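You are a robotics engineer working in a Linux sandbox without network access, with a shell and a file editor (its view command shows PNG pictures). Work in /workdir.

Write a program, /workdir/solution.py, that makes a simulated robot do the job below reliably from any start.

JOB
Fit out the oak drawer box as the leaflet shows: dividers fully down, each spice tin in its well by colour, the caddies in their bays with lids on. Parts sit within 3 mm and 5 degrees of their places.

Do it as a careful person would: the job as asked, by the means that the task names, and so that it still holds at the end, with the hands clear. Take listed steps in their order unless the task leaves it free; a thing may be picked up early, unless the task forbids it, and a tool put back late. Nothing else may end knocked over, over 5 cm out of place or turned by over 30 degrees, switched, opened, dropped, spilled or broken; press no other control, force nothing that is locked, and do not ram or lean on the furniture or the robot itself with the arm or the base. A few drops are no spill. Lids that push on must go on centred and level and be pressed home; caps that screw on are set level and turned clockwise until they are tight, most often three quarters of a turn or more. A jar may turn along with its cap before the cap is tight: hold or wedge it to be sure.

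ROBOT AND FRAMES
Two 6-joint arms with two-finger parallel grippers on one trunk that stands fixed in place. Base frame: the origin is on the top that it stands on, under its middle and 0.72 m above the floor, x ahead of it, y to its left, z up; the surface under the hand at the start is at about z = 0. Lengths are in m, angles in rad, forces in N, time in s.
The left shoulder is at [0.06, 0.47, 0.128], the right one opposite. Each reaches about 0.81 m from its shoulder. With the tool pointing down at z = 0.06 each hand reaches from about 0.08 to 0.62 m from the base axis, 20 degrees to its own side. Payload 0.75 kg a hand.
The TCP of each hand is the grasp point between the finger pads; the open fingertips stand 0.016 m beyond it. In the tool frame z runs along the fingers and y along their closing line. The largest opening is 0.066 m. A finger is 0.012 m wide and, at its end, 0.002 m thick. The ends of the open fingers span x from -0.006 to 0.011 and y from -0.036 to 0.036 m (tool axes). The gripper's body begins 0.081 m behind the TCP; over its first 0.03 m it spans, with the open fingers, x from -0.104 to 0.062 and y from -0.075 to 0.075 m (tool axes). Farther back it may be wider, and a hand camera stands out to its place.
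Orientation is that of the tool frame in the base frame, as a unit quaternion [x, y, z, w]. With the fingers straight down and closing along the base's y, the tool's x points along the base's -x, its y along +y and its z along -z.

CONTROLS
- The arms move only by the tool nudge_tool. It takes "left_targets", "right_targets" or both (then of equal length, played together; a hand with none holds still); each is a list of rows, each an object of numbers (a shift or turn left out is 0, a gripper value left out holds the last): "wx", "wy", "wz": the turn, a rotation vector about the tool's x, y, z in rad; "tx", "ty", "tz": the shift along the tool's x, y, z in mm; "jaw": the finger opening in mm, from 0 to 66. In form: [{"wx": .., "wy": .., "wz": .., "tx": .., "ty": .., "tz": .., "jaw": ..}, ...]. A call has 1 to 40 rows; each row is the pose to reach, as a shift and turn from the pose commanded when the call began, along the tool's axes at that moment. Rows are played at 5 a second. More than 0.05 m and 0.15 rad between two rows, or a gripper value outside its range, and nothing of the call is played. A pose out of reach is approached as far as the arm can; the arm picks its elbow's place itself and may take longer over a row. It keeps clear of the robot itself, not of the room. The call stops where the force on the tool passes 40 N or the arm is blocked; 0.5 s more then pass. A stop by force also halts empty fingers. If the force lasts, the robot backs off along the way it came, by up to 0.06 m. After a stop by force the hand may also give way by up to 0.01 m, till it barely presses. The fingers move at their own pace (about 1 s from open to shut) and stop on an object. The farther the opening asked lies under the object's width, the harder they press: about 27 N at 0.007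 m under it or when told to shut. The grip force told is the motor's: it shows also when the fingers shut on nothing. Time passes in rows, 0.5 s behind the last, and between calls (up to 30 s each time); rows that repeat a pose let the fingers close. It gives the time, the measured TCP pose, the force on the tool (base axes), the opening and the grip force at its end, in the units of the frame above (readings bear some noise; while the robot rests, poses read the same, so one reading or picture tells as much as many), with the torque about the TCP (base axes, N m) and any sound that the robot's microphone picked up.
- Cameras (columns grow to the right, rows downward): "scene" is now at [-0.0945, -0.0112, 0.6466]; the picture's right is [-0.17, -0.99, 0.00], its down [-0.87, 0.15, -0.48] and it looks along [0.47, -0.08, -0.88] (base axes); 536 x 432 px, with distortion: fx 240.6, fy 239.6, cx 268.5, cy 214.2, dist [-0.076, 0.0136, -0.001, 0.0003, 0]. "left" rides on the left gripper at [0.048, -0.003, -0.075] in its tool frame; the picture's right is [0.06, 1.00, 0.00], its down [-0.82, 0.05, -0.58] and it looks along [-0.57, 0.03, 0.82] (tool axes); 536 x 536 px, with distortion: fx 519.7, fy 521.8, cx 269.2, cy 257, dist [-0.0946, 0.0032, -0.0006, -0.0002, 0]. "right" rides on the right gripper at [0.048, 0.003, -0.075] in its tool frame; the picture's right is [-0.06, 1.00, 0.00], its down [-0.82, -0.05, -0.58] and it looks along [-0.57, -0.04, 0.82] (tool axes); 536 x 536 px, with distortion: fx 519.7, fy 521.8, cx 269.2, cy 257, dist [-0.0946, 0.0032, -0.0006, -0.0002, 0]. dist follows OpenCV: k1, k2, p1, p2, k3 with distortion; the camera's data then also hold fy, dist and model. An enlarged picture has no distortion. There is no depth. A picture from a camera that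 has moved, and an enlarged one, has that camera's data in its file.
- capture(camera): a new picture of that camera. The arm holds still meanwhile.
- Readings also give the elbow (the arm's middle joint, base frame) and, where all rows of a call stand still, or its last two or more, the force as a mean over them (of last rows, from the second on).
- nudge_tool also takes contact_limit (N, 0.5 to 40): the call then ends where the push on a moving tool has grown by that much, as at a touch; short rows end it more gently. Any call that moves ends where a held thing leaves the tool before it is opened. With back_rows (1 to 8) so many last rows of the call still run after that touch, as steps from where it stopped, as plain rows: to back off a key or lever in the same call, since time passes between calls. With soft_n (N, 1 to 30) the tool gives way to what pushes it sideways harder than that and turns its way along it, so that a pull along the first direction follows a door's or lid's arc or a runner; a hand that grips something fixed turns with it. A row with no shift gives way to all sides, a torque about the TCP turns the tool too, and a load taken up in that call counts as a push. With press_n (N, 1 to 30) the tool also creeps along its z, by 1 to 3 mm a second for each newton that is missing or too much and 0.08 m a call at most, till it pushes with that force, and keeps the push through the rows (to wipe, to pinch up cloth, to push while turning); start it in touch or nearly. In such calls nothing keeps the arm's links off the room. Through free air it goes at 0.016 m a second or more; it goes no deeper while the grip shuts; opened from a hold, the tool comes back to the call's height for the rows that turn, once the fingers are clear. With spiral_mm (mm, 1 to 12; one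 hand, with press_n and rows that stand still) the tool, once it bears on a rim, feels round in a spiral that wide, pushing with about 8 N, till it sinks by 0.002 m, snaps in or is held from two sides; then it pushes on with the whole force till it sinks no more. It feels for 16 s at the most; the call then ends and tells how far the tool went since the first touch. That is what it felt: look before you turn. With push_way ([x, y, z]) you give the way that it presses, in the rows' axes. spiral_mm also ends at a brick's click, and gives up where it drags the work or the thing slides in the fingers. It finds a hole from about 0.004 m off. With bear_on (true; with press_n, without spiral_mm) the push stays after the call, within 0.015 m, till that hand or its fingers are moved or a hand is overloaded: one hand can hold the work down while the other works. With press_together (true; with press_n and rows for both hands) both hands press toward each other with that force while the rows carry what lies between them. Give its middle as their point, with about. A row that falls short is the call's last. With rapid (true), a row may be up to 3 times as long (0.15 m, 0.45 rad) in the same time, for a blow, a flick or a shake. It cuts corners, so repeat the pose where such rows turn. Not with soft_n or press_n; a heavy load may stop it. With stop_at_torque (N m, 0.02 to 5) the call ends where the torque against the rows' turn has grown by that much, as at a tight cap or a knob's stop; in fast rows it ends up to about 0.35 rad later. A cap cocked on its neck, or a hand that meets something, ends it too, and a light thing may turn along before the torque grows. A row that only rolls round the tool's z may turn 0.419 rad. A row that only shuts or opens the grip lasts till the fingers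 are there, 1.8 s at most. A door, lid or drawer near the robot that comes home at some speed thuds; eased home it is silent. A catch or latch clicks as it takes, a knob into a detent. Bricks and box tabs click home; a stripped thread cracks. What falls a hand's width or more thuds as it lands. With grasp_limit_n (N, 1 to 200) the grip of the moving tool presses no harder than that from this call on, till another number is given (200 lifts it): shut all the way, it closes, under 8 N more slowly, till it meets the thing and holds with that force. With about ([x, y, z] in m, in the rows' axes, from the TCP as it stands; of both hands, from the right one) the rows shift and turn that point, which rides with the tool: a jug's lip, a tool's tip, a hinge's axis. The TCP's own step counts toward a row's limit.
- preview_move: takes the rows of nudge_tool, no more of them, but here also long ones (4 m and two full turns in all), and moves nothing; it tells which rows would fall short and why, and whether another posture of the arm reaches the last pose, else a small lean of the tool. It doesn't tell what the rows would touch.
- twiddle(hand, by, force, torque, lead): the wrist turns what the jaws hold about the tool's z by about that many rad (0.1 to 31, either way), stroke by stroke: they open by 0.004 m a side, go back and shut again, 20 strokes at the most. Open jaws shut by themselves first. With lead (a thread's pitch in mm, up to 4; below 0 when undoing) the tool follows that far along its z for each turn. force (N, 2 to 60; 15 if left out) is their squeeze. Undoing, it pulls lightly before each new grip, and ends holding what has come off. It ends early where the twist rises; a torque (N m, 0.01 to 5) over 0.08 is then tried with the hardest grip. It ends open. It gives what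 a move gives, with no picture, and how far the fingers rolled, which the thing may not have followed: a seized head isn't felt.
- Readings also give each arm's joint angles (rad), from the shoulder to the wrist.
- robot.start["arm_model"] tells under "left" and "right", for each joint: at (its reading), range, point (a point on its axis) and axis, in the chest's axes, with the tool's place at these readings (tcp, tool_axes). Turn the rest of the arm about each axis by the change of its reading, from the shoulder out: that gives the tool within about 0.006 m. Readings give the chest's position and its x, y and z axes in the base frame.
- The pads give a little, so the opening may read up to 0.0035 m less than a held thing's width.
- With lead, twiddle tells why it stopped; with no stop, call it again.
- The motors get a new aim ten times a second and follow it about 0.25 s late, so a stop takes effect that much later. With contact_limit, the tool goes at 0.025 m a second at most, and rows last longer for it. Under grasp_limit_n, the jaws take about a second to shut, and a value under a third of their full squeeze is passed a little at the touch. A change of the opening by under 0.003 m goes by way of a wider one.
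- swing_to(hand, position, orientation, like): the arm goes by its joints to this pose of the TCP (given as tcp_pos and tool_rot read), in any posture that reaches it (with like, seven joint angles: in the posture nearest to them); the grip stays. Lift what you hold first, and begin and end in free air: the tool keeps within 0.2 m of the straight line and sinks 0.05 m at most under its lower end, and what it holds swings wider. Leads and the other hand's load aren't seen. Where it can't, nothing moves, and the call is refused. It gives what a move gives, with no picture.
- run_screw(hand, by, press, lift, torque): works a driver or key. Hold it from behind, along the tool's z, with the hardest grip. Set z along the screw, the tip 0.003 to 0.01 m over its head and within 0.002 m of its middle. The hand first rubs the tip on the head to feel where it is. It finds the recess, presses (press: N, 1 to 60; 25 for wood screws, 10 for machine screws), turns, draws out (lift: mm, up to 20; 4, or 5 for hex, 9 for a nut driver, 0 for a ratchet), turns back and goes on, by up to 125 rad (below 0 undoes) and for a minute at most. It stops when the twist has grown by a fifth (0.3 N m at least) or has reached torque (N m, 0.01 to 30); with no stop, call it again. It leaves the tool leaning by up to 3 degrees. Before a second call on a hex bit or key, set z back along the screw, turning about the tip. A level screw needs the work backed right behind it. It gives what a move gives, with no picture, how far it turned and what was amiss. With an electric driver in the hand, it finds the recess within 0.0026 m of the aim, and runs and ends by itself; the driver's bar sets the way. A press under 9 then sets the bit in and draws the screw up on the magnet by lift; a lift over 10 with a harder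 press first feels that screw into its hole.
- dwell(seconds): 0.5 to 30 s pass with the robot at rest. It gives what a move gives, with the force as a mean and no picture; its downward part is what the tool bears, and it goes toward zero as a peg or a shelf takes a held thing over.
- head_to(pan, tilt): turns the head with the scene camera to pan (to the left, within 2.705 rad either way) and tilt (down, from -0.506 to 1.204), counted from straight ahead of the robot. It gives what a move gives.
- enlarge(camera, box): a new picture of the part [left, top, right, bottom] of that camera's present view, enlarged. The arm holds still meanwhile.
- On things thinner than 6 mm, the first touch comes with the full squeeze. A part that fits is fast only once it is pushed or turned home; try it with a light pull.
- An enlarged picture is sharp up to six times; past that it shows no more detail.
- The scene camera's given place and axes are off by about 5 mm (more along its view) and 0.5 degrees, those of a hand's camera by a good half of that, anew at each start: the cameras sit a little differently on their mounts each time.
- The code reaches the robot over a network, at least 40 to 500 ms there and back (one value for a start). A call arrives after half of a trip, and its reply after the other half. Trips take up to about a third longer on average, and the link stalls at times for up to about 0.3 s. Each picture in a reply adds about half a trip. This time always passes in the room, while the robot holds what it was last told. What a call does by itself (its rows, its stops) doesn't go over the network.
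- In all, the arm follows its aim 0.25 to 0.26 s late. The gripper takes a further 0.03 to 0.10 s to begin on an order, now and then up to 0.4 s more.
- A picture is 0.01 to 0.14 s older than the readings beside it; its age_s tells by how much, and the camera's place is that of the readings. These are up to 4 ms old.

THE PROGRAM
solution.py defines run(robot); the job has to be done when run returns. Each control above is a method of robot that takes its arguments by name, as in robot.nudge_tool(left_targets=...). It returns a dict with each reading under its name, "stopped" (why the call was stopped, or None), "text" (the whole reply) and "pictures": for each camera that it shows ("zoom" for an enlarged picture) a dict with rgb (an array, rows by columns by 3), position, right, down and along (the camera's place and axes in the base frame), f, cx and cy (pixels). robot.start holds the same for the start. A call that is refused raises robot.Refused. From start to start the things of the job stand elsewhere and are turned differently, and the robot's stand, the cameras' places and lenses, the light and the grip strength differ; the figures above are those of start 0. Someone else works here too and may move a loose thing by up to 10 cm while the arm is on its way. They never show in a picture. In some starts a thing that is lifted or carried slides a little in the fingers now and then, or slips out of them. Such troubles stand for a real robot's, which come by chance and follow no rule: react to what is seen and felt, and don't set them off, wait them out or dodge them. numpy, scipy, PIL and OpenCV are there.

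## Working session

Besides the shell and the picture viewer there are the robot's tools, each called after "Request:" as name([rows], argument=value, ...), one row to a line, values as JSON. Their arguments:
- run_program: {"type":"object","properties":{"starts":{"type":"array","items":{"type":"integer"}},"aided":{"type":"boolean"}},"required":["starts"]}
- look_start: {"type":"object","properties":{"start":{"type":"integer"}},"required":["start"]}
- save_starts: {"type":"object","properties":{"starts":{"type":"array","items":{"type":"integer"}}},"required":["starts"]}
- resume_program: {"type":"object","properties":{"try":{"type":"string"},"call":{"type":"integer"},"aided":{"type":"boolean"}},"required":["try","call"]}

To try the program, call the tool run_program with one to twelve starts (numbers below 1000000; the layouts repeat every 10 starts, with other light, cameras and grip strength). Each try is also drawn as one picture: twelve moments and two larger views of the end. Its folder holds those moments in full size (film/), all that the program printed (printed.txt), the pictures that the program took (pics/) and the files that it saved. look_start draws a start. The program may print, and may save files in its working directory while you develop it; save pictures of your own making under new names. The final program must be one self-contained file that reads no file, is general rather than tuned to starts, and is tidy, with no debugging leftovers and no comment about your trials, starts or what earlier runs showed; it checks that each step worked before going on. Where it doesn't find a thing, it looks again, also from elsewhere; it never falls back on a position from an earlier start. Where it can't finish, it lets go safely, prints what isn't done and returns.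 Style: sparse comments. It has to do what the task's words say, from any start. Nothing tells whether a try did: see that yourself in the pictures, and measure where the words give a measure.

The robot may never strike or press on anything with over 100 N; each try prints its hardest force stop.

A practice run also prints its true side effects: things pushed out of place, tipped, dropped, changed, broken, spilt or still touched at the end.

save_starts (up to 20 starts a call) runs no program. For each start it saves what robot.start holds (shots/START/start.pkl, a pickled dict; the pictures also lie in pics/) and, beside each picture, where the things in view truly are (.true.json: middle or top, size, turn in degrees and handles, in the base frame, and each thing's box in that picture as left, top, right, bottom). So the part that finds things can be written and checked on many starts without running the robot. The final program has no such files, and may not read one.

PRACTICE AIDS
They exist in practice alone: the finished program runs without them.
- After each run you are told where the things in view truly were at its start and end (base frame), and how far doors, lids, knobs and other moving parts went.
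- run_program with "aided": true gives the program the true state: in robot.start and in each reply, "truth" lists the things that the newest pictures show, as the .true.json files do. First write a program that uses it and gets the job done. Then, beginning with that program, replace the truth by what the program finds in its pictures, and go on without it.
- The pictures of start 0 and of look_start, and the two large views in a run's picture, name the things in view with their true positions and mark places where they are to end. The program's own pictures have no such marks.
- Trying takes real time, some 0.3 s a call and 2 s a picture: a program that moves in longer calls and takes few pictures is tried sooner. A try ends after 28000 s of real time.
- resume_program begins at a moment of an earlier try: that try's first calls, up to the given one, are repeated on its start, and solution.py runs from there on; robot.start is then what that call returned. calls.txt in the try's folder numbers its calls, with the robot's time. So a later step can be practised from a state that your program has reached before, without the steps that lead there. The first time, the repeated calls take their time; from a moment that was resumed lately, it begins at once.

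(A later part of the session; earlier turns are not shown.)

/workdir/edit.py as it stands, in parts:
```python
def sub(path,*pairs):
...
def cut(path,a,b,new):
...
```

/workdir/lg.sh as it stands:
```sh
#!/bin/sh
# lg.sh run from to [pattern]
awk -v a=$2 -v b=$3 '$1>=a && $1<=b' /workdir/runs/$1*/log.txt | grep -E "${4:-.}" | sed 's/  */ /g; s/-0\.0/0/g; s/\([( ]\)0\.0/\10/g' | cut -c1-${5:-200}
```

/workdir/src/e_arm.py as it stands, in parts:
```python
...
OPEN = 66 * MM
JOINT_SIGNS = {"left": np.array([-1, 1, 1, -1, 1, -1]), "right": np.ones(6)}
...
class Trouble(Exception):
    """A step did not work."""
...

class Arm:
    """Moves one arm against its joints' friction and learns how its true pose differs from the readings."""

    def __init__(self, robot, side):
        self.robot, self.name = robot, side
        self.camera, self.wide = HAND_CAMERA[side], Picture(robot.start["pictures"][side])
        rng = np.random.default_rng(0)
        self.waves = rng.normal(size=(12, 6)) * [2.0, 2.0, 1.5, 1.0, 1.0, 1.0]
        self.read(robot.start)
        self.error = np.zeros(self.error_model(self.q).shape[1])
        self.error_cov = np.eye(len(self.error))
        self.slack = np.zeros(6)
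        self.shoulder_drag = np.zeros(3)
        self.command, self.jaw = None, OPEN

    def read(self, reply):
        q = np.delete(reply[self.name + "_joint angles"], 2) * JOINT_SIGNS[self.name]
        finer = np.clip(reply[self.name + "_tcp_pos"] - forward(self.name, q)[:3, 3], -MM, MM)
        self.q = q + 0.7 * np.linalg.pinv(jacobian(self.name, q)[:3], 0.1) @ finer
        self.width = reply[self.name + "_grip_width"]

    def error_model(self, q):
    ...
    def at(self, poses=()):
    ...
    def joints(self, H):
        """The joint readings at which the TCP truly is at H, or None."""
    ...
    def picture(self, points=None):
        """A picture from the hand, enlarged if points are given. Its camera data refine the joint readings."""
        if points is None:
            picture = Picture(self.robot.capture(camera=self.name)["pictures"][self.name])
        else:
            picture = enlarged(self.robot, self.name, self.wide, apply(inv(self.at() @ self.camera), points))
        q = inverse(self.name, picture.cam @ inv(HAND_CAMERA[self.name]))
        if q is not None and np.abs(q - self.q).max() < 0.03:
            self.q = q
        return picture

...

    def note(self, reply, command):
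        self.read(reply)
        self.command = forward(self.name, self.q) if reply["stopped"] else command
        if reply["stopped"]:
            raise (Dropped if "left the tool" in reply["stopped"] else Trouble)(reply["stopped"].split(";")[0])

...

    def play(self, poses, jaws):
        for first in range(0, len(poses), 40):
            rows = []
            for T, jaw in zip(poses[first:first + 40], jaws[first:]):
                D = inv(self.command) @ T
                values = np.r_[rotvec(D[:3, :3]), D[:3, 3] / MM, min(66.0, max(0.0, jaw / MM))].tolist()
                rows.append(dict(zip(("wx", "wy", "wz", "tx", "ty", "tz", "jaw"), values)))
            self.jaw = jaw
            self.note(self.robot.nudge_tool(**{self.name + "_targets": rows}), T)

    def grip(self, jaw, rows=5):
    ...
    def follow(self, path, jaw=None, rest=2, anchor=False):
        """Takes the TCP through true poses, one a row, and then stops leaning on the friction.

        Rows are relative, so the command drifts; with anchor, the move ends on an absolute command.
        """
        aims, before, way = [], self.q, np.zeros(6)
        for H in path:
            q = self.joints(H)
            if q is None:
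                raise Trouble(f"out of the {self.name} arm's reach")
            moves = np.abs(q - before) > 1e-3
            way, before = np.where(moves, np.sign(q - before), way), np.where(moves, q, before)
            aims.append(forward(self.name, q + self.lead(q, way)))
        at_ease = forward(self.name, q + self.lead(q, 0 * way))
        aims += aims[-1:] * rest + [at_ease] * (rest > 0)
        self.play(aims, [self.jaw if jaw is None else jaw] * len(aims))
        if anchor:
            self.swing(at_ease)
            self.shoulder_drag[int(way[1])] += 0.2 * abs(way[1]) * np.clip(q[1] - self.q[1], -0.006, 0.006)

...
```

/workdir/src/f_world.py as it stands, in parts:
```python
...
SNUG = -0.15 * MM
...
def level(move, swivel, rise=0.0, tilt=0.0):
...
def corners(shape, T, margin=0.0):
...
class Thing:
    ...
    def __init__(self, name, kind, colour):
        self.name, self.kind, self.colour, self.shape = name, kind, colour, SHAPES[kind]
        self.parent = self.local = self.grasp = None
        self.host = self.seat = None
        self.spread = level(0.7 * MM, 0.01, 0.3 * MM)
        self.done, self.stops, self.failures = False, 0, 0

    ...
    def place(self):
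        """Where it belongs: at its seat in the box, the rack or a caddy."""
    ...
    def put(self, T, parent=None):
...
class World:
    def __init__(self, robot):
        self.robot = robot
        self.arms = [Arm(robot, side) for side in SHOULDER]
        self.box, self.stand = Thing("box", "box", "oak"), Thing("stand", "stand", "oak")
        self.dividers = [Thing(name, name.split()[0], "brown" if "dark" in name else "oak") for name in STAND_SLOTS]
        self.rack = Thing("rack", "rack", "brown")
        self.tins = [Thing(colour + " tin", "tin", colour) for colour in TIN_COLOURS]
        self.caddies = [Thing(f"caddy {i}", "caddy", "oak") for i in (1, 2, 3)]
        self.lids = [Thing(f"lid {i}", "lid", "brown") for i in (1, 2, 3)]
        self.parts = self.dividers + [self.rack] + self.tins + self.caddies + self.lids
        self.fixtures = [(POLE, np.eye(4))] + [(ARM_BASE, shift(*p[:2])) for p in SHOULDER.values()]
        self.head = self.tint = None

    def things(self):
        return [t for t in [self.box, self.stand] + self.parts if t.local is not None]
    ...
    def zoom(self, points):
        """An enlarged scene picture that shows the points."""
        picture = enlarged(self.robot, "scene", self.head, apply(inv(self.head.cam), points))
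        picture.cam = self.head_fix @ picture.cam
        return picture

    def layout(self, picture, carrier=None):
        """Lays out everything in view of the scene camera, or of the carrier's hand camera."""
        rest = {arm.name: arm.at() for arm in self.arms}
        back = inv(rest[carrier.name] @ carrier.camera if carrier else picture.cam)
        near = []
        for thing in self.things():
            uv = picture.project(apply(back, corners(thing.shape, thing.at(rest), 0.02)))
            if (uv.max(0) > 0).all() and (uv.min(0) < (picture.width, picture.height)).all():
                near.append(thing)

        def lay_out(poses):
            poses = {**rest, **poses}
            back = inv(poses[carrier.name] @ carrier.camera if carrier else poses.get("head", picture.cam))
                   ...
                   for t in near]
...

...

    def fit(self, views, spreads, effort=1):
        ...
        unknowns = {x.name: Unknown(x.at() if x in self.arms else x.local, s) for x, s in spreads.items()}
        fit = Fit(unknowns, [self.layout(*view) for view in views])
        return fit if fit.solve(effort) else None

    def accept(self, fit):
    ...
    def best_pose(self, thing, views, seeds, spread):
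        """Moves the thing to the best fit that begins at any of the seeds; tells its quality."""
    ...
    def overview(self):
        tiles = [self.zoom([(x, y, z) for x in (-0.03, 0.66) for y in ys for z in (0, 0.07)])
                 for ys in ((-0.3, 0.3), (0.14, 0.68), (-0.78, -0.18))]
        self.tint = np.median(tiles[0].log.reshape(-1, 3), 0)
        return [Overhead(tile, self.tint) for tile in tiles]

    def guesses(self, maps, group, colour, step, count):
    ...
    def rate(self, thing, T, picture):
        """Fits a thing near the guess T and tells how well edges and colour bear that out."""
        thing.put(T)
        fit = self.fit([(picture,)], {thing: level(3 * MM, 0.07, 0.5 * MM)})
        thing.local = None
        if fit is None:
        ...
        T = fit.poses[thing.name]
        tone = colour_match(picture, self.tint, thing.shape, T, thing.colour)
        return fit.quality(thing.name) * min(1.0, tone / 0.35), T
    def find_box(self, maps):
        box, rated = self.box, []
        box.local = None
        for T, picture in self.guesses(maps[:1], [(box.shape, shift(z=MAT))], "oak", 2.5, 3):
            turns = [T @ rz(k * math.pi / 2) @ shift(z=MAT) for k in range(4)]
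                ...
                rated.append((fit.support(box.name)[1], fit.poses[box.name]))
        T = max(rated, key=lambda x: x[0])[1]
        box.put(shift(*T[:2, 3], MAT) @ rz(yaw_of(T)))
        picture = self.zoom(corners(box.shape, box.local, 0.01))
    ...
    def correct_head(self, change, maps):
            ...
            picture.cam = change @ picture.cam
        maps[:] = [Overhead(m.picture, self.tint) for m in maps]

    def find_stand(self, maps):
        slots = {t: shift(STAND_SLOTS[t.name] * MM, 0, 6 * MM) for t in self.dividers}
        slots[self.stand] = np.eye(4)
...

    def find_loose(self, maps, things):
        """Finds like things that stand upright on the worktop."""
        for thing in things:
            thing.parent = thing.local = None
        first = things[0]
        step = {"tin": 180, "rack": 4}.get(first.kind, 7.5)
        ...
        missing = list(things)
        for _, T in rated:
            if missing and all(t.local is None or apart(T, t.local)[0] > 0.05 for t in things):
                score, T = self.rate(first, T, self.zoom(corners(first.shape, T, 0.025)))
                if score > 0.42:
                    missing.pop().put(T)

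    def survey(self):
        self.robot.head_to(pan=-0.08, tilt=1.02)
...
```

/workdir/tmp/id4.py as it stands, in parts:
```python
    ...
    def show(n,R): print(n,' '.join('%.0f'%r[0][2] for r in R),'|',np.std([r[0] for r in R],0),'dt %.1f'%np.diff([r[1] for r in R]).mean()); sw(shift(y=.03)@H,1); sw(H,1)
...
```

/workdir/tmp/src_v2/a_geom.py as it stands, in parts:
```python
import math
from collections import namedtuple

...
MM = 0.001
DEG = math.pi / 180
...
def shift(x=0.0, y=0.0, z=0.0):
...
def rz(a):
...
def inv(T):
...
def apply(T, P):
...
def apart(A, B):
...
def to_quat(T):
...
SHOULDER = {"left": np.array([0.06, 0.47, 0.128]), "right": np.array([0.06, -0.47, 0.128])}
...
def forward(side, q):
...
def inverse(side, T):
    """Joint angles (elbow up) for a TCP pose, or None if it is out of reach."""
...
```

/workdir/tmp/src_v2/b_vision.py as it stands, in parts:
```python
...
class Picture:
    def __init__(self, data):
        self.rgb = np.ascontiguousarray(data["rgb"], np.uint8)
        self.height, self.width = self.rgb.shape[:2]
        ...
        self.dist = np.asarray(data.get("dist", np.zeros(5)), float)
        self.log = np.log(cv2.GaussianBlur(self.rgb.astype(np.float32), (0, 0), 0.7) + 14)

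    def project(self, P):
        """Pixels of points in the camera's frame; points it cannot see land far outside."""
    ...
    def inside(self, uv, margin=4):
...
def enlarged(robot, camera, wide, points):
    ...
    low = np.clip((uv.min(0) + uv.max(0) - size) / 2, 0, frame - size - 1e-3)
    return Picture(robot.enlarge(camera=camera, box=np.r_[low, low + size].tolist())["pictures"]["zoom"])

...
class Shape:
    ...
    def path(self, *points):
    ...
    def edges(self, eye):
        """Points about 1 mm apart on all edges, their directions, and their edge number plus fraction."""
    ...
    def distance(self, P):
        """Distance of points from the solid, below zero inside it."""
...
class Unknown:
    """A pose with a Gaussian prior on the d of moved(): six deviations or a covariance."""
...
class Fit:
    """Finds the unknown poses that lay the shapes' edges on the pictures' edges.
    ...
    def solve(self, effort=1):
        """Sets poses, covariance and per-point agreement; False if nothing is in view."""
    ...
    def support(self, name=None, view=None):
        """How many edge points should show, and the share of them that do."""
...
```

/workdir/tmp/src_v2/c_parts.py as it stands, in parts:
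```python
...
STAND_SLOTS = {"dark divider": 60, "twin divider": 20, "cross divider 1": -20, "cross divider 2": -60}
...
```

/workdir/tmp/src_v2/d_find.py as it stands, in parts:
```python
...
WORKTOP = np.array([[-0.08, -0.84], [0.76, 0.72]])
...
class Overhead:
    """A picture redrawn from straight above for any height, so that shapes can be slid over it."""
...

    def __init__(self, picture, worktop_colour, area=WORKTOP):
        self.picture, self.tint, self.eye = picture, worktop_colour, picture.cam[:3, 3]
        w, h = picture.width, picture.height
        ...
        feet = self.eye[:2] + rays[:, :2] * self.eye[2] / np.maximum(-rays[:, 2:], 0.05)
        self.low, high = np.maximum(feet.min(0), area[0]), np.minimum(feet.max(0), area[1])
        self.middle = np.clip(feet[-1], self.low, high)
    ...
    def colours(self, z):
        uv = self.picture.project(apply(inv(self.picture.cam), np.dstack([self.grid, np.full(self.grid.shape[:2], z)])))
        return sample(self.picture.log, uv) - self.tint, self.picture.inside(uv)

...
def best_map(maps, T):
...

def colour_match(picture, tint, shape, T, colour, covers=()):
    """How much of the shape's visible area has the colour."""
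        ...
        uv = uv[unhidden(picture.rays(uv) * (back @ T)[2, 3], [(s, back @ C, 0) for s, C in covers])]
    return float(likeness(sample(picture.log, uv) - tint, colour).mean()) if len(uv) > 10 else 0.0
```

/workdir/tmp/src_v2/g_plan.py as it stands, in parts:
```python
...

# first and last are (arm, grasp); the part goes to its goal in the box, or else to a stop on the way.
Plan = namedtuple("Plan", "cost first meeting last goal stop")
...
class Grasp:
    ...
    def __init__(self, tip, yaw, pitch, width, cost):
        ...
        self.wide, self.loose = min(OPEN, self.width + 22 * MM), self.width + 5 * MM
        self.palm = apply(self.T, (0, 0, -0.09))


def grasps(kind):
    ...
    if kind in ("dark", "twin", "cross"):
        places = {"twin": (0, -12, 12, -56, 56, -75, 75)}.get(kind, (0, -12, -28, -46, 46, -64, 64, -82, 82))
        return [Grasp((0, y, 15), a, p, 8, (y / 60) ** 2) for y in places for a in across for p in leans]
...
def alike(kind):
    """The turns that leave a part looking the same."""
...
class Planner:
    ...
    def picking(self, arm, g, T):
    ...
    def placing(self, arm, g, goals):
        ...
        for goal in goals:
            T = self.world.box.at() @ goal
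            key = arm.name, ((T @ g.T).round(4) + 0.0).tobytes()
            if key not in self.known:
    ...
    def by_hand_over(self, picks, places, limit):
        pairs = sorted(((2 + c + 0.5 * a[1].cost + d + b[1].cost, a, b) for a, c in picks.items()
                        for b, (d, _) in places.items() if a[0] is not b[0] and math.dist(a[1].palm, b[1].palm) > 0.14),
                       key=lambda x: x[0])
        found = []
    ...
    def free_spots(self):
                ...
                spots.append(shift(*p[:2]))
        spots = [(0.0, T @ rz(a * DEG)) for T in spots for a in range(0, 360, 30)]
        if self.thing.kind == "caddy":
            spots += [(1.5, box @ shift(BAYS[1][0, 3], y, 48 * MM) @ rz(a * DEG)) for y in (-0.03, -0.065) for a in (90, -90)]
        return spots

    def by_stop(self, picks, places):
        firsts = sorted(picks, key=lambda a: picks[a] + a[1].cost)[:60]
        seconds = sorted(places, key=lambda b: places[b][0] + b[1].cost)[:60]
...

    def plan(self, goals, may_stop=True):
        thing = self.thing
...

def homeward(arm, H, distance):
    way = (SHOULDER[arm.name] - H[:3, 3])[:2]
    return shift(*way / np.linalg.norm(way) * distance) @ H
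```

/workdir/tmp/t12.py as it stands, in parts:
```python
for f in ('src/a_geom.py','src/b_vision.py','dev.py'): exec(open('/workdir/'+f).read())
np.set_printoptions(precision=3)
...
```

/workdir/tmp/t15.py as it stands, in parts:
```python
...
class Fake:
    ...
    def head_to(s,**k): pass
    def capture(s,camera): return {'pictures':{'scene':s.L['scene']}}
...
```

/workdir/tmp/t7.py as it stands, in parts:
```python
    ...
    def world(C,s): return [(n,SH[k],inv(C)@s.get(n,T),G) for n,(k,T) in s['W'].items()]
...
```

```bash
cd /workdir && ./lg.sh 009_start5 304 342 'fit' 260; for r in 009_start0 009_start2 009_start5; do ./lg.sh $r 0 999 'PLAN|MEAS' 90 | awk '/PLAN/{n=$3 $4} /MEAS off/{gsub(/[()]/," "); if ($6<4) printf "%s z%s e%s | ", n, $6, $NF}'; echo; done
```

```text
 304 fit 67 right(0.2 0 -0.3)(0.1 0.1 -0.1) left(-0.1 0.1 0)(0 0 0) white(1.0 -0.6 0.8)(0.6 0.6 0.2)[103:100 37:95 48:71 q75] box(0.1 -0.1)(0)[126:90 267:91 312:92 q68] 0.4s
 311 fit 68 right(-0.4 0.7 -1.6)(0 0 0) left(-0.1 -0.1 0.2)(0 0 0) white(-0.5 0.2 -0.1)(-0.1 -0.3 0)[102:100 24:8 32:41 q69] box(-0.1 0)(0)[34:79 331:97 214:99 q75] 0.7s
 318 fit 69 white(-0.2 1.2 1.8)(-0.5 -0.7 0)[37:89 49:96 43:98 q66] box(0 -0.1)(-0.1)[346:91 387:95 391:94 q68] left(0.2 0 -0.1)(0 0 0) right(0.3 -0.2 0.4)(0 -0.1 0) 0.4s
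 320 fit 70 right(0.3 0.4 1.2)(0.1 0 0.1) green(0.1 -0.3 -0.2)(0 0 0)[79:100 q80] red t(0.1 0.1 0)(0 0 0)[69:83 q61] lid 2(-0.5 -0.1 0.1)(0 0 -0.2)[40:85 q61] yello(0 0 0)(0 0 0)[0:0 q0] 0.1s
 327 fit 71 right(0 -0.6 -0.5)(0.1 0.1 -0.1) left(-0.2 0.1 -0.1)(0 0 0) green(0.2 -0.7 -0.4)(0.8 -0.1 0.3)[98:100 40:88 50:46 q69] box(0.1 0.1)(0)[103:94 423:89 281:95 q68] 0.4s
 335 fit 72 right(0.2 -0.8 -1.2)(0 0 0.1) left(0 0.2 0.3)(0 0 0) green(0.1 0.6 0)(-0.6 0.1 -0.2)[102:100 25:88 32:59 q75] box(0 0)(0)[39:74 331:90 239:98 q72] 0.8s
darkdivider z0.2 e0.2 | twindivider z2.7 e0.7 | twindivider z0.9 e0.9 | crossdivider z0.5 e0.5 | crossdivider z0.6 e-0.4 | rackR(0,0,6|-0) z0.1 e0.1 | blacktin z1.4 e-0.8 | whitetin z2.0 e-0.3 | whitetin z1.8 e-0.4 | greentin z1.6 e-0.7 | yellowtin z0.9 e-0.3 | 
darkdivider z0.1 e0.1 | twindivider z0.2 e0.2 | crossdivider z0.4 e0.3 | crossdivider z0.3 e0.3 | rackR(0,0,6|-0) z-0.2 e-0.2 | blacktin z-0.6 e-0.9 | whitetin z-0.8 e-1.1 | greentin z-1.8 e-2.1 | yellowtin z-1.8 e-2.1 | redtin z-1.0 e-1.3 | caddy1 z0.2 e0.2 | caddy2 z0.3 e0.3 | caddy3 z-0.2 e-0.2 | lid1 z0.3 e0.2 | 
darkdivider z0.5 e-0.5 | twindivider z0.2 e0.2 | crossdivider z1.0 e1.0 | crossdivider z0.4 e0.4 | rackR(0,0,6|-0) z-0.3 e-0.3 | blacktin z-0.9 e-1.0 | whitetin z-2.1 e-2.2 | greentin z-2.1 e-2.3 | yellowtin z-0.1 e-1.3 | redtin z-0.2 e-1.4 | caddy1 z0.1 e0.1 | caddy2 z0.3 e0.3 | caddy3 z0.3 e0.3 | lid1 z0.5 e-0.1 | lid2 z1.0 e-0.2 | lid3 z0.9 e-0.3 | 
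```

```bash
cd /workdir && ./lg.sh 009_start2 283 300 . 200; cat runs/009_start2/printed.txt; for r in 009_start0 009_start2 009_start4 009_start5; do ./lg.sh $r 0 999 'CHECK' 110; done
```

```text
 283 r move 18 err (-0.2 -0.7 -0.8)(-0.2 0.3 0) q (-2 2 0 4 3 -4) F (-1 -2 -3) w38.2
 283 STAGE 14 1.5 ok off(-0.9 -0.7 13.3)(-0.1 0.4 0) 
 284 r move 3 err (1.0 0.7 1.9)(0.1 0 0.2) q (-2 -0 -7 0 6 -5) F (0 -0 5) w38.2
 287 fit 63 right(0.1 -0.1 -0.6)(-0.3 -0.3 0.1) left(0.1 0.1 -0.1)(0 0 0) red t(0.7 0.1 -0.3)(-0.1 0.5 0)[92:95 23:100 27:74 q73] box(0 0)(0)[151:95 158:95 220:97 q70] 0.5s
 287 MEAS off(1.0 0.7 -1.0)(-0.2 0.3 0.3) est-true(0.5 0.1 -1.3)
 287 STAGE -3 1 ok off(1.0 0.7 -1.0)(-0.2 0.3 0.3) 
 289 r grip 45.0 -> 45.2 0N
 290 r move 37 err (0.8 -0.2 -0.3)(-0.1 -0.1 -0.1) q (2 1 0 -1 -4 1) F (0 2 -1) w45.2
 291 r grip 66.0 -> 66.0 0N
 294 fit 64 red t(-0.1 -0.1 0.7)(-0.1 0.1 0)[38:87 48:100 40:88 q65] box(-0.1 0.1)(0)[200:97 314:98 281:89 q71] left(-0.2 -0.1 0)(0 0 0) right(-0.1 0 0.7)(0.2 0.2 -0.1) 0.8s
 294 CHECK red tin True off(0.9 0.8 -0.3)(0 0.4 0.3) est-true(0.4 0.2 -0.6)
 294 TROUBLE caddy 1 Trouble('not found') ['(240 472 271)', '(241 -470 271)']
 298 fit 65 box(-0.1 -0.1)(-0.1)[575:93 q66] 0.2s
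 299 fit 66 lid 1(0.6 -0.4 -0.2)(0 0 -0.1)[119:96 q64] 0s
 300 fit 67 caddy(0.4 0.3 -0.1)(0 0 0.2)[186:91 q63] 0s
 300 PLAN caddy 1 L(0,0,43|-0) cost 0.9 2.1s real 618 robot 621
caddy 1: not found
lid 2: lost sight of it or of the box
lid 2: lost sight of it or of the box
lid 2: lost sight of it or of the box
lid 2: lost sight of it or of the box
lid 2: lost sight of it or of the box
not done: lid 2
real 976 robot 998 pics 223 calls 457
 75 CHECK dark divider True off(0.7 0.6 0)(0 -1.3 0) est-true(1.1 1.3 0)
 122 CHECK twin divider True off(-0.9 0.8 0.4)(0 1.2 0.1) est-true(-0.9 0 0.4)
 156 CHECK cross divider 1 True off(-0.2 -0.1 0)(0 0.6 0) est-true(-0.1 0.2 0)
 202 CHECK cross divider 2 True off(-0.6 0.8 0.1)(0 0 0) est-true(-0.1 1.2 0.1)
 234 CHECK rack True off(1.6 -0.2 -1.3)(0 -2.4 -0.1) est-true(0 -1.4 -1.3)
 256 CHECK black tin True off(0.5 -1.6 0.7)(-0.6 2.3 0.1) est-true(0.3 -0.7 -0.6)
 284 CHECK white tin True off(-0.2 -1.9 0.8)(0.8 1.3 0) est-true(-0.5 -0.3 -0.4)
 308 CHECK green tin True off(0 -0.5 0.5)(0.8 2.0 0) est-true(-1.3 -1.1 -0.8)
 331 CHECK yellow tin True off(0.4 -0.7 0.5)(1.9 0.9 -0.1) est-true(-0.7 0.4 -0.8)
 60 CHECK dark divider True off(1.1 0.2 0)(0 -0.6 0) est-true(0.5 0.2 0)
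 90 CHECK twin divider True off(-1.3 0.9 0.2)(0 1.4 0.2) est-true(-2.1 0.3 0.2)
 118 CHECK cross divider 1 True off(-0.3 -0.1 0)(0 0.9 0) est-true(-1.0 2.0 0)
 147 CHECK cross divider 2 True off(0.4 -0.2 0)(0 0.5 0) est-true(-0.1 1.4 0)
 176 CHECK rack True off(0.6 0.3 -0.3)(0 0.4 0) est-true(-0.3 -0.4 -0.3)
 198 CHECK black tin True off(-0.4 0.8 -0.5)(0.4 -0.1 0) est-true(1.4 0.4 -0.8)
 220 CHECK white tin True off(0.2 -1.1 -0.3)(-0.3 -0.1 -0.1) est-true(-0.6 -0.8 -0.6)
 243 CHECK green tin True off(1.8 -0.4 -0.6)(-0.1 -0.5 0.3) est-true(-0.9 -1.0 -0.9)
 265 CHECK yellow tin True off(0.9 0 -0.5)(-0.4 0 0.1) est-true(-1.0 -0.7 -0.8)
 294 CHECK red tin True off(0.9 0.8 -0.3)(0 0.4 0.3) est-true(0.4 0.2 -0.6)
 326 CHECK caddy 1 True off(0 0 0)(0 0.1 0.1) est-true(-0.3 -1.4 0)
 352 CHECK caddy 2 True off(-1.0 -1.4 0)(0 0 0.2) est-true(0.2 -1.4 0)
 382 CHECK caddy 3 True off(-1.3 -0.7 -0.1)(0 0 0) est-true(0 -0.7 -0.1)
 404 CHECK lid 1 True off(1.0 -0.7 0.6)(0 -0.3 0.1) est-true(-0.1 -1.4 0.4)
 78 CHECK dark divider True off(0.5 -0.5 0.7)(0.1 -1.7 0) est-true(-0.1 0.8 0.7)
 122 CHECK twin divider True off(-0.2 0.9 0.2)(0 -0.1 -0.2) est-true(-0.9 0.2 0.2)
 170 CHECK cross divider 1 True off(0.3 0.1 0)(-0.2 -0.4 -0.1) est-true(0.3 0.8 0)
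 61 CHECK dark divider True off(0.1 0 -0.2)(0.1 0.7 0.1) est-true(0.1 0.4 -0.2)
 105 CHECK twin divider True off(0.5 -0.4 0.2)(0 0.2 -0.2) est-true(-1.4 0.9 0.2)
 141 CHECK cross divider 1 True off(-0.2 0.1 0.2)(0.1 1.4 0.1) est-true(0.6 0.9 0.2)
 221 CHECK cross divider 2 True off(-0.5 -0.4 0.1)(0.3 1.4 -0.1) est-true(0 0.9 0.1)
 265 CHECK rack True off(1.3 -0.7 -0.2)(0 -0.6 0) est-true(-1.3 -0.5 -0.2)
 287 CHECK black tin True off(1.5 0.7 -0.7)(0 0.2 -0.1) est-true(-0.7 -0.8 -0.8)
 318 CHECK white tin True off(1.3 -0.5 -0.3)(0.8 0 0) est-true(-1.2 -0.2 -0.5)
 343 CHECK green tin True off(0.1 -1.1 -0.6)(0.3 0.9 0.2) est-true(-1.0 -0.9 -0.7)
 368 CHECK yellow tin True off(-0.1 -1.3 -0.5)(0.5 0.3 0.4) est-true(-1.1 0.5 -0.7)
 399 CHECK red tin True off(1.9 -0.6 -0.7)(0.4 0 -0.2) est-true(-0.4 0.4 -0.9)
 443 CHECK caddy 1 True off(1.8 -0.1 0)(0 -0.1 0.1) est-true(-0.8 -1.0 0)
 486 CHECK caddy 2 True off(-0.2 -1.3 0)(0 -0.1 0.1) est-true(0.5 0.8 0)
 529 CHECK caddy 3 True off(-1.3 1.0 0.2)(0.1 0.1 0) est-true(0.7 1.3 0.2)
 553 CHECK lid 1 True off(0.8 -1.2 0.3)(-0.2 0.3 -0.2)
 585 CHECK lid 2 True off(-0.3 0.5 0.4)(0.3 0 0.1) est-true(1.2 0.6 0.2)
 606 CHECK lid 3 True off(0 -0.3 0.4)(0 -0.2 0) est-true(0.7 0.7 0.3)
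```

```bash
cd /workdir && cat > tmp/e20.py <<'EOF'
from edit import *
sub('src/b_vision.py',
("""    def __init__(self, data):
        self.rgb =""","""    \"\"\"The carrier is the arm that the camera rides on; the tint is the worktop's colour.\"\"\"

    def __init__(self, data, carrier=None):
        self.rgb ="""),
("""0.7) + 14)
""","""0.7) + 14)
        self.carrier, self.tint = carrier, np.median(self.log[::3, ::3].reshape(-1, 3), 0)
"""),
("""["pictures"]["zoom"])""","""["pictures"]["zoom"], wide.carrier)"""))
sub('src/d_find.py',
("""    def __init__(self, picture, worktop_colour, area=WORKTOP):
        self.picture, self.tint, self.eye = picture, worktop_colour, picture.cam[:3, 3]""",
"""    def __init__(self, picture):
        self.picture, self.eye = picture, picture.cam[:3, 3]"""),
("np.maximum(feet.min(0), area[0]), np.minimum(feet.max(0), area[1])","np.maximum(feet.min(0), WORKTOP[0]), np.minimum(feet.max(0), WORKTOP[1])"),
("uv) - self.tint,","uv) - self.picture.tint,"),
("def colour_match(picture, tint, shape, T, colour, covers=()):","def colour_match(picture, shape, T, colour, covers=()):"),
("uv) - tint, colour)","uv) - picture.tint, colour)"))
sub('src/e_arm.py',
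("""Picture(robot.start["pictures"][side])""","""Picture(robot.start["pictures"][side], self)"""),
("""["pictures"][self.name])""","""["pictures"][self.name], self)"""),
("""            self.q = q
        return picture""","""            self.q = q
        picture.cam = self.at() @ self.camera
        return picture"""))
cut('src/e_arm.py',"    def note(self, reply, command):","    def play(self",'''    def call(self, control, command, **arguments):
        try:
            reply = getattr(self.robot, control)(**arguments)
        except self.robot.Refused as refusal:
            raise Trouble(str(refusal))
        self.read(reply)
        self.command = forward(self.name, self.q) if reply["stopped"] else command
        if reply["stopped"]:
            raise (Dropped if "left the tool" in reply["stopped"] else Trouble)(reply["stopped"].split(";")[0])

    def swing(self, T):
        like = np.insert(inverse(self.name, T) * JOINT_SIGNS[self.name], 2, 0).tolist()
        self.call("swing_to", T, hand=self.name, position=T[:3, 3].tolist(), orientation=to_quat(T), like=like)

''')
sub('src/e_arm.py',
("""self.note(self.robot.nudge_tool(**{self.name + "_targets": rows}), T)""","""self.call("nudge_tool", T, **{self.name + "_targets": rows})"""),
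("self.command, self.jaw = None, OPEN","self.command, self.jaw = forward(side, self.q), OPEN"),
("""            q = self.joints(H)
            if q is None:
                raise Trouble(f"out of""","""            nearby = (self.joints(homeward(self, H, d)) for d in ((0,) if H is path[-1] else (0, 0.005, 0.012, 0.025)))
            q = next((q for q in nearby if q is not None), None)
            if q is None:
                raise Trouble(f"out of"""),
("""class Arm:""",'''def homeward(arm, H, distance):
    way = (SHOULDER[arm.name] - H[:3, 3])[:2]
    return shift(*way / np.linalg.norm(way) * distance) @ H


class Arm:'''))
cut('src/g_plan.py',"\n\ndef homeward(",None,"")

# ---- world
sub('src/f_world.py',
("""        self.host = self.seat = None
""","""        self.origin = self.host = self.seat = None
"""),
("self.done, self.stops, self.failures = False, 0, 0","self.done, self.stops, self.troubles, self.failures = False, 0, 0, 0"),
("""        picture.cam = self.head_fix @ picture.cam
""","""        picture.cam = self.head_fix @ picture.cam
        self.tint = picture.tint = picture.tint if self.tint is None else self.tint
"""),
('''    def layout(self, picture, carrier=None):
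        """Lays out everything in view of the scene camera, or of the carrier's hand camera."""
        rest = {''','''    def layout(self, picture):
        """Lays out everything that the picture may show."""
        carrier, rest = picture.carrier, {'''),
("[self.layout(*view) for view in views]","[self.layout(view) for view in views]"),
("""        tiles = [self.zoom([(x, y, z) for x in (-0.03, 0.66) for y in ys for z in (0, 0.07)])
                 for ys in ((-0.3, 0.3), (0.14, 0.68), (-0.78, -0.18))]
        self.tint = np.median(tiles[0].log.reshape(-1, 3), 0)
        return [Overhead(tile, self.tint) for tile in tiles]""",
"""        self.tint = None
        return [Overhead(self.zoom([(x, y, z) for x in (-0.03, 0.66) for y in ys for z in (0, 0.07)]))
                for ys in ((-0.3, 0.3), (0.14, 0.68), (-0.78, -0.18))]"""),
("Overhead(m.picture, self.tint)","Overhead(m.picture)"),
("""                score, T = self.rate(first, T, self.zoom(corners(first.shape, T, 0.025)))
""","""                if not maps[0].picture.carrier:
                    score, T = self.rate(first, T, self.zoom(corners(first.shape, T, 0.025)))
"""),
("        for _, T in rated:\n            if missing","        for score, T in rated:\n            if missing"))
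s=open('src/f_world.py').read().replace("[(picture,)]","[picture]").replace("picture, self.tint, ","picture, ")
open('src/f_world.py','w').write(s)
cut('src/f_world.py',"    def find_stand(self, maps):","    def find_loose(",'''    def find_stand(self, maps, dividers):
        slots = {t: shift(STAND_SLOTS[t.name] * MM, 0, 6 * MM) for t in dividers}
        slots[self.stand] = np.eye(4)
        for thing in slots:
            thing.local = None
        rated = []
        for guess, picture in self.guesses(maps[:1], [(t.shape, slots[t]) for t in dividers], "oak", 3, 6):
            back = inv(picture.cam)
            fit = Fit({"all": Unknown(guess, level(6 * MM, 0.03))},
                      [(picture, lambda p: [("all", t.shape, back @ p["all"] @ T, SNUG) for t, T in slots.items()])])
            if fit.solve(1):
                for T in (fit.poses["all"], fit.poses["all"] @ rz(math.pi)):
                    tones = [colour_match(picture, t.shape, T @ slots[t], t.colour) for t in dividers]
                    rated.append((fit.support()[1] + 0.5 * min(tones), T))
        score, T = max(rated, key=lambda x: x[0], default=(0, None))
        if score < 0.55:
            raise Trouble("the dividers were not found")
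        for thing, slot in slots.items():
            thing.put(T @ slot)

'''.replace("def find_stand(self, maps, dividers):","def find_stand(self, maps):").replace("t in dividers","t in self.dividers"))
cut('src/f_world.py',"    def survey(self):",None,'''    def find_missing(self, maps):
        for things in [[t] for t in self.tins] + [[self.rack], self.lids, self.caddies]:
            missing = [t for t in things if t.local is None]
            if missing:
                self.find_loose(maps, missing)

    def survey(self):
        self.robot.head_to(pan=-0.08, tilt=1.02)
        self.head = Picture(self.robot.capture(camera="scene")["pictures"]["scene"])
        self.head_fix = np.eye(4)
        maps = self.overview()
        self.find_box(maps)
        self.find_stand(maps)
        self.find_missing(maps)

    def glance(self, thing, picture):
        """Whether a picture shows the thing where it is thought to be."""
        fit = self.fit([picture], {thing: level(1.5 * MM, 0.02)}, 0)
        if fit is None or fit.support(thing.name)[0] < 10:
            return True
        return fit.quality(thing.name) > 0.35 and colour_match(picture, thing.shape, thing.at(), thing.colour) > 0.25

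    def views(self, area):
        """Pictures of an area from the scene camera and from each hand that faces it."""
        facing = [arm for arm in self.arms
                  if arm.wide.inside(arm.wide.project(apply(inv(arm.at() @ arm.camera), area.mean(0))))]
        return [self.zoom(area)] + [arm.picture(area) for arm in facing]

    def find_near(self, thing, seeds):
        """Finds a thing that need not stand level on the worktop, beginning at the given poses."""
        thing.parent = None
        views = self.views(np.concatenate([corners(thing.shape, T, 0.04) for T in seeds]))
        quality = self.best_pose(thing, views, seeds, lambda _: level(4 * MM, 0.06, 3 * MM, 0.05))
        if quality < 0.5 or any(t is not thing and t.kind == thing.kind and apart(t.at(), thing.local)[0] < 0.006
                                for t in self.things()):
            thing.local = None
        elif np.abs(apply(inv(self.box.at()), thing.local[:3, 3])[:2]).max() < 0.14:
            thing.put(thing.local, self.box)
        return thing.local is not None

    def refresh(self, lost=None):
        """Looks over the worktop and finds again whatever has moved, above all the lost thing."""
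        last = lost.at() if lost else None
        if lost:
            lost.parent = lost.local = None
        maps = self.overview()
        fit = self.fit([self.zoom(corners(self.box.shape, self.box.local, 0.01))], {self.box: level(3 * MM, 0.02)}, 2)
        if fit and fit.quality("box") > 0.45:
            self.accept(fit)
        else:
            self.find_box(maps)
        for thing in self.things():
            loose = thing in self.parts and thing.parent is None and thing not in self.dividers
            if loose and not self.glance(thing, best_map(maps, thing.at()).picture):
                thing.local = None
        self.find_missing(maps)
        if lost and lost.local is None and not (lost.origin is not None and self.find_near(lost, [lost.origin])):
            self.find_near(lost, [shift(z=min(0.0, z * MM - last[2, 3])) @ last for z in (6, 21, 32, 50, 62)])
''')
sub('src/f_world.py',
("""        for thing in things:
            thing.parent = thing.local = None
        first""","        first"),
("""        box, rated = self.box, []
""","""        box, rated, before = self.box, [], self.box.local
"""),
("""        T = max(rated, key=lambda x: x[0])[1]
""","""        T = max(rated, key=lambda x: x[0], default=(0, box.local))[1]
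"""),
("""            box.local = None
            raise""","""            box.local = before
            raise"""),
("""        for thing in slots:
            thing.local = None
""",""))

# ---- planner
sub('src/g_plan.py',
("# first and last are (arm, grasp); the part goes to its goal in the box, or else to a stop on the way.",
 "# first and last are (arm, grasp) and goal is (host, seat); without a goal the part only changes grip."),
("(0, -12, -28, -46, 46, -64, 64, -82, 82)","(0, -12, -28, -46, 46, -64, 64, -82, 82, -100, 100)"),
("(0, -12, 12, -56, 56, -75, 75)","(0, -12, 12, -56, 56, -70, 70, -82, 82)"),
("""        self.palm = apply(self.T, (0, 0, -0.09))
""","""
    def palm(self):
        return self.T[:3, 3] - 0.09 * self.T[:3, 2]
"""),
("            T = self.world.box.at() @ goal\n","            T = goal[0].at() @ goal[1]\n"),
("""        pairs = sorted(((2 + c + 0.5 * a[1].cost + d + b[1].cost, a, b) for a, c in picks.items()
                        for b, (d, _) in places.items() if a[0] is not b[0] and math.dist(a[1].palm, b[1].palm) > 0.14),
""","""        palms = {hold: hold[1].palm().tolist() for hold in [*picks, *places]}
        pairs = sorted(((2 + c + 0.25 * a[1].cost + d + b[1].cost, a, b) for a, c in picks.items()
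                        for b, (d, _) in places.items() if a[0] is not b[0] and math.dist(palms[a], palms[b]) > 0.14),
"""),
("""        spots = [(0.0, T @ rz(a * DEG)) for T in spots for a in range(0, 360, 30)]
""","""        spots = [(0.0, T @ rz(a * DEG)) for T in spots for a in range(0, 360, 30)]
        origin = self.thing.origin
        if self.thing.parent in self.world.arms and origin is not None:
            outline = apply(origin, self.thing.shape.edges(np.ones(3))[0][::5])
            if all(s.distance(apply(inv(T), outline)).min() > 4 * MM for s, T in self.solids):
                spots += [(0.0, origin @ S) for S in alike(self.thing.kind)]
"""))
cut('src/g_plan.py',"    def plan(self, goals, may_stop=True):",None,'''    def plan(self, goals):
        thing = self.thing
        goals = [(host, seat @ S) for host, seat in goals for S in alike(thing.kind)]
        if thing.parent in self.world.arms:
            picks = {(thing.parent, thing.grasp): 0.0}
        else:
            picks = {hold: self.picking(*hold, thing.at()) for hold in self.holds}
        picks = {hold: cost for hold, cost in picks.items() if cost < math.inf}
        places = {hold: self.placing(*hold, goals) for hold in picks}
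        spent = 30 * (thing.failures >= 2)
        plans = [Plan(picks[h] + h[1].cost + cost + spent, h, None, h, goal, None) for h, (cost, goal) in places.items()]
        direct = min([math.inf] + [p.cost for p in plans])
        if direct > (20 if thing.stops or thing.parent else 4.5):
            places = {hold: self.placing(*hold, goals) for hold in self.holds}
            if thing in self.world.dividers:
                places = {hold: place if place[0] < math.inf else (12, None) for hold, place in places.items()}
                plans += self.by_hand_over(picks, places, direct)
            else:
                plans += self.by_stop(picks, {hold: place for hold, place in places.items() if place[0] < math.inf})
        best = min(plans, key=lambda p: p.cost, default=None)
        if best is None or best.cost == math.inf:
            raise Trouble("no way to grip it")
        return best
''')
sub('src/a_geom.py',("import math\n","import copy\nimport math\n"))
EOF
python tmp/e20.py 2>&1 || PYTHONPATH=$PYTHONPATH:. python tmp/e20.py
```

```text
(no output)
```

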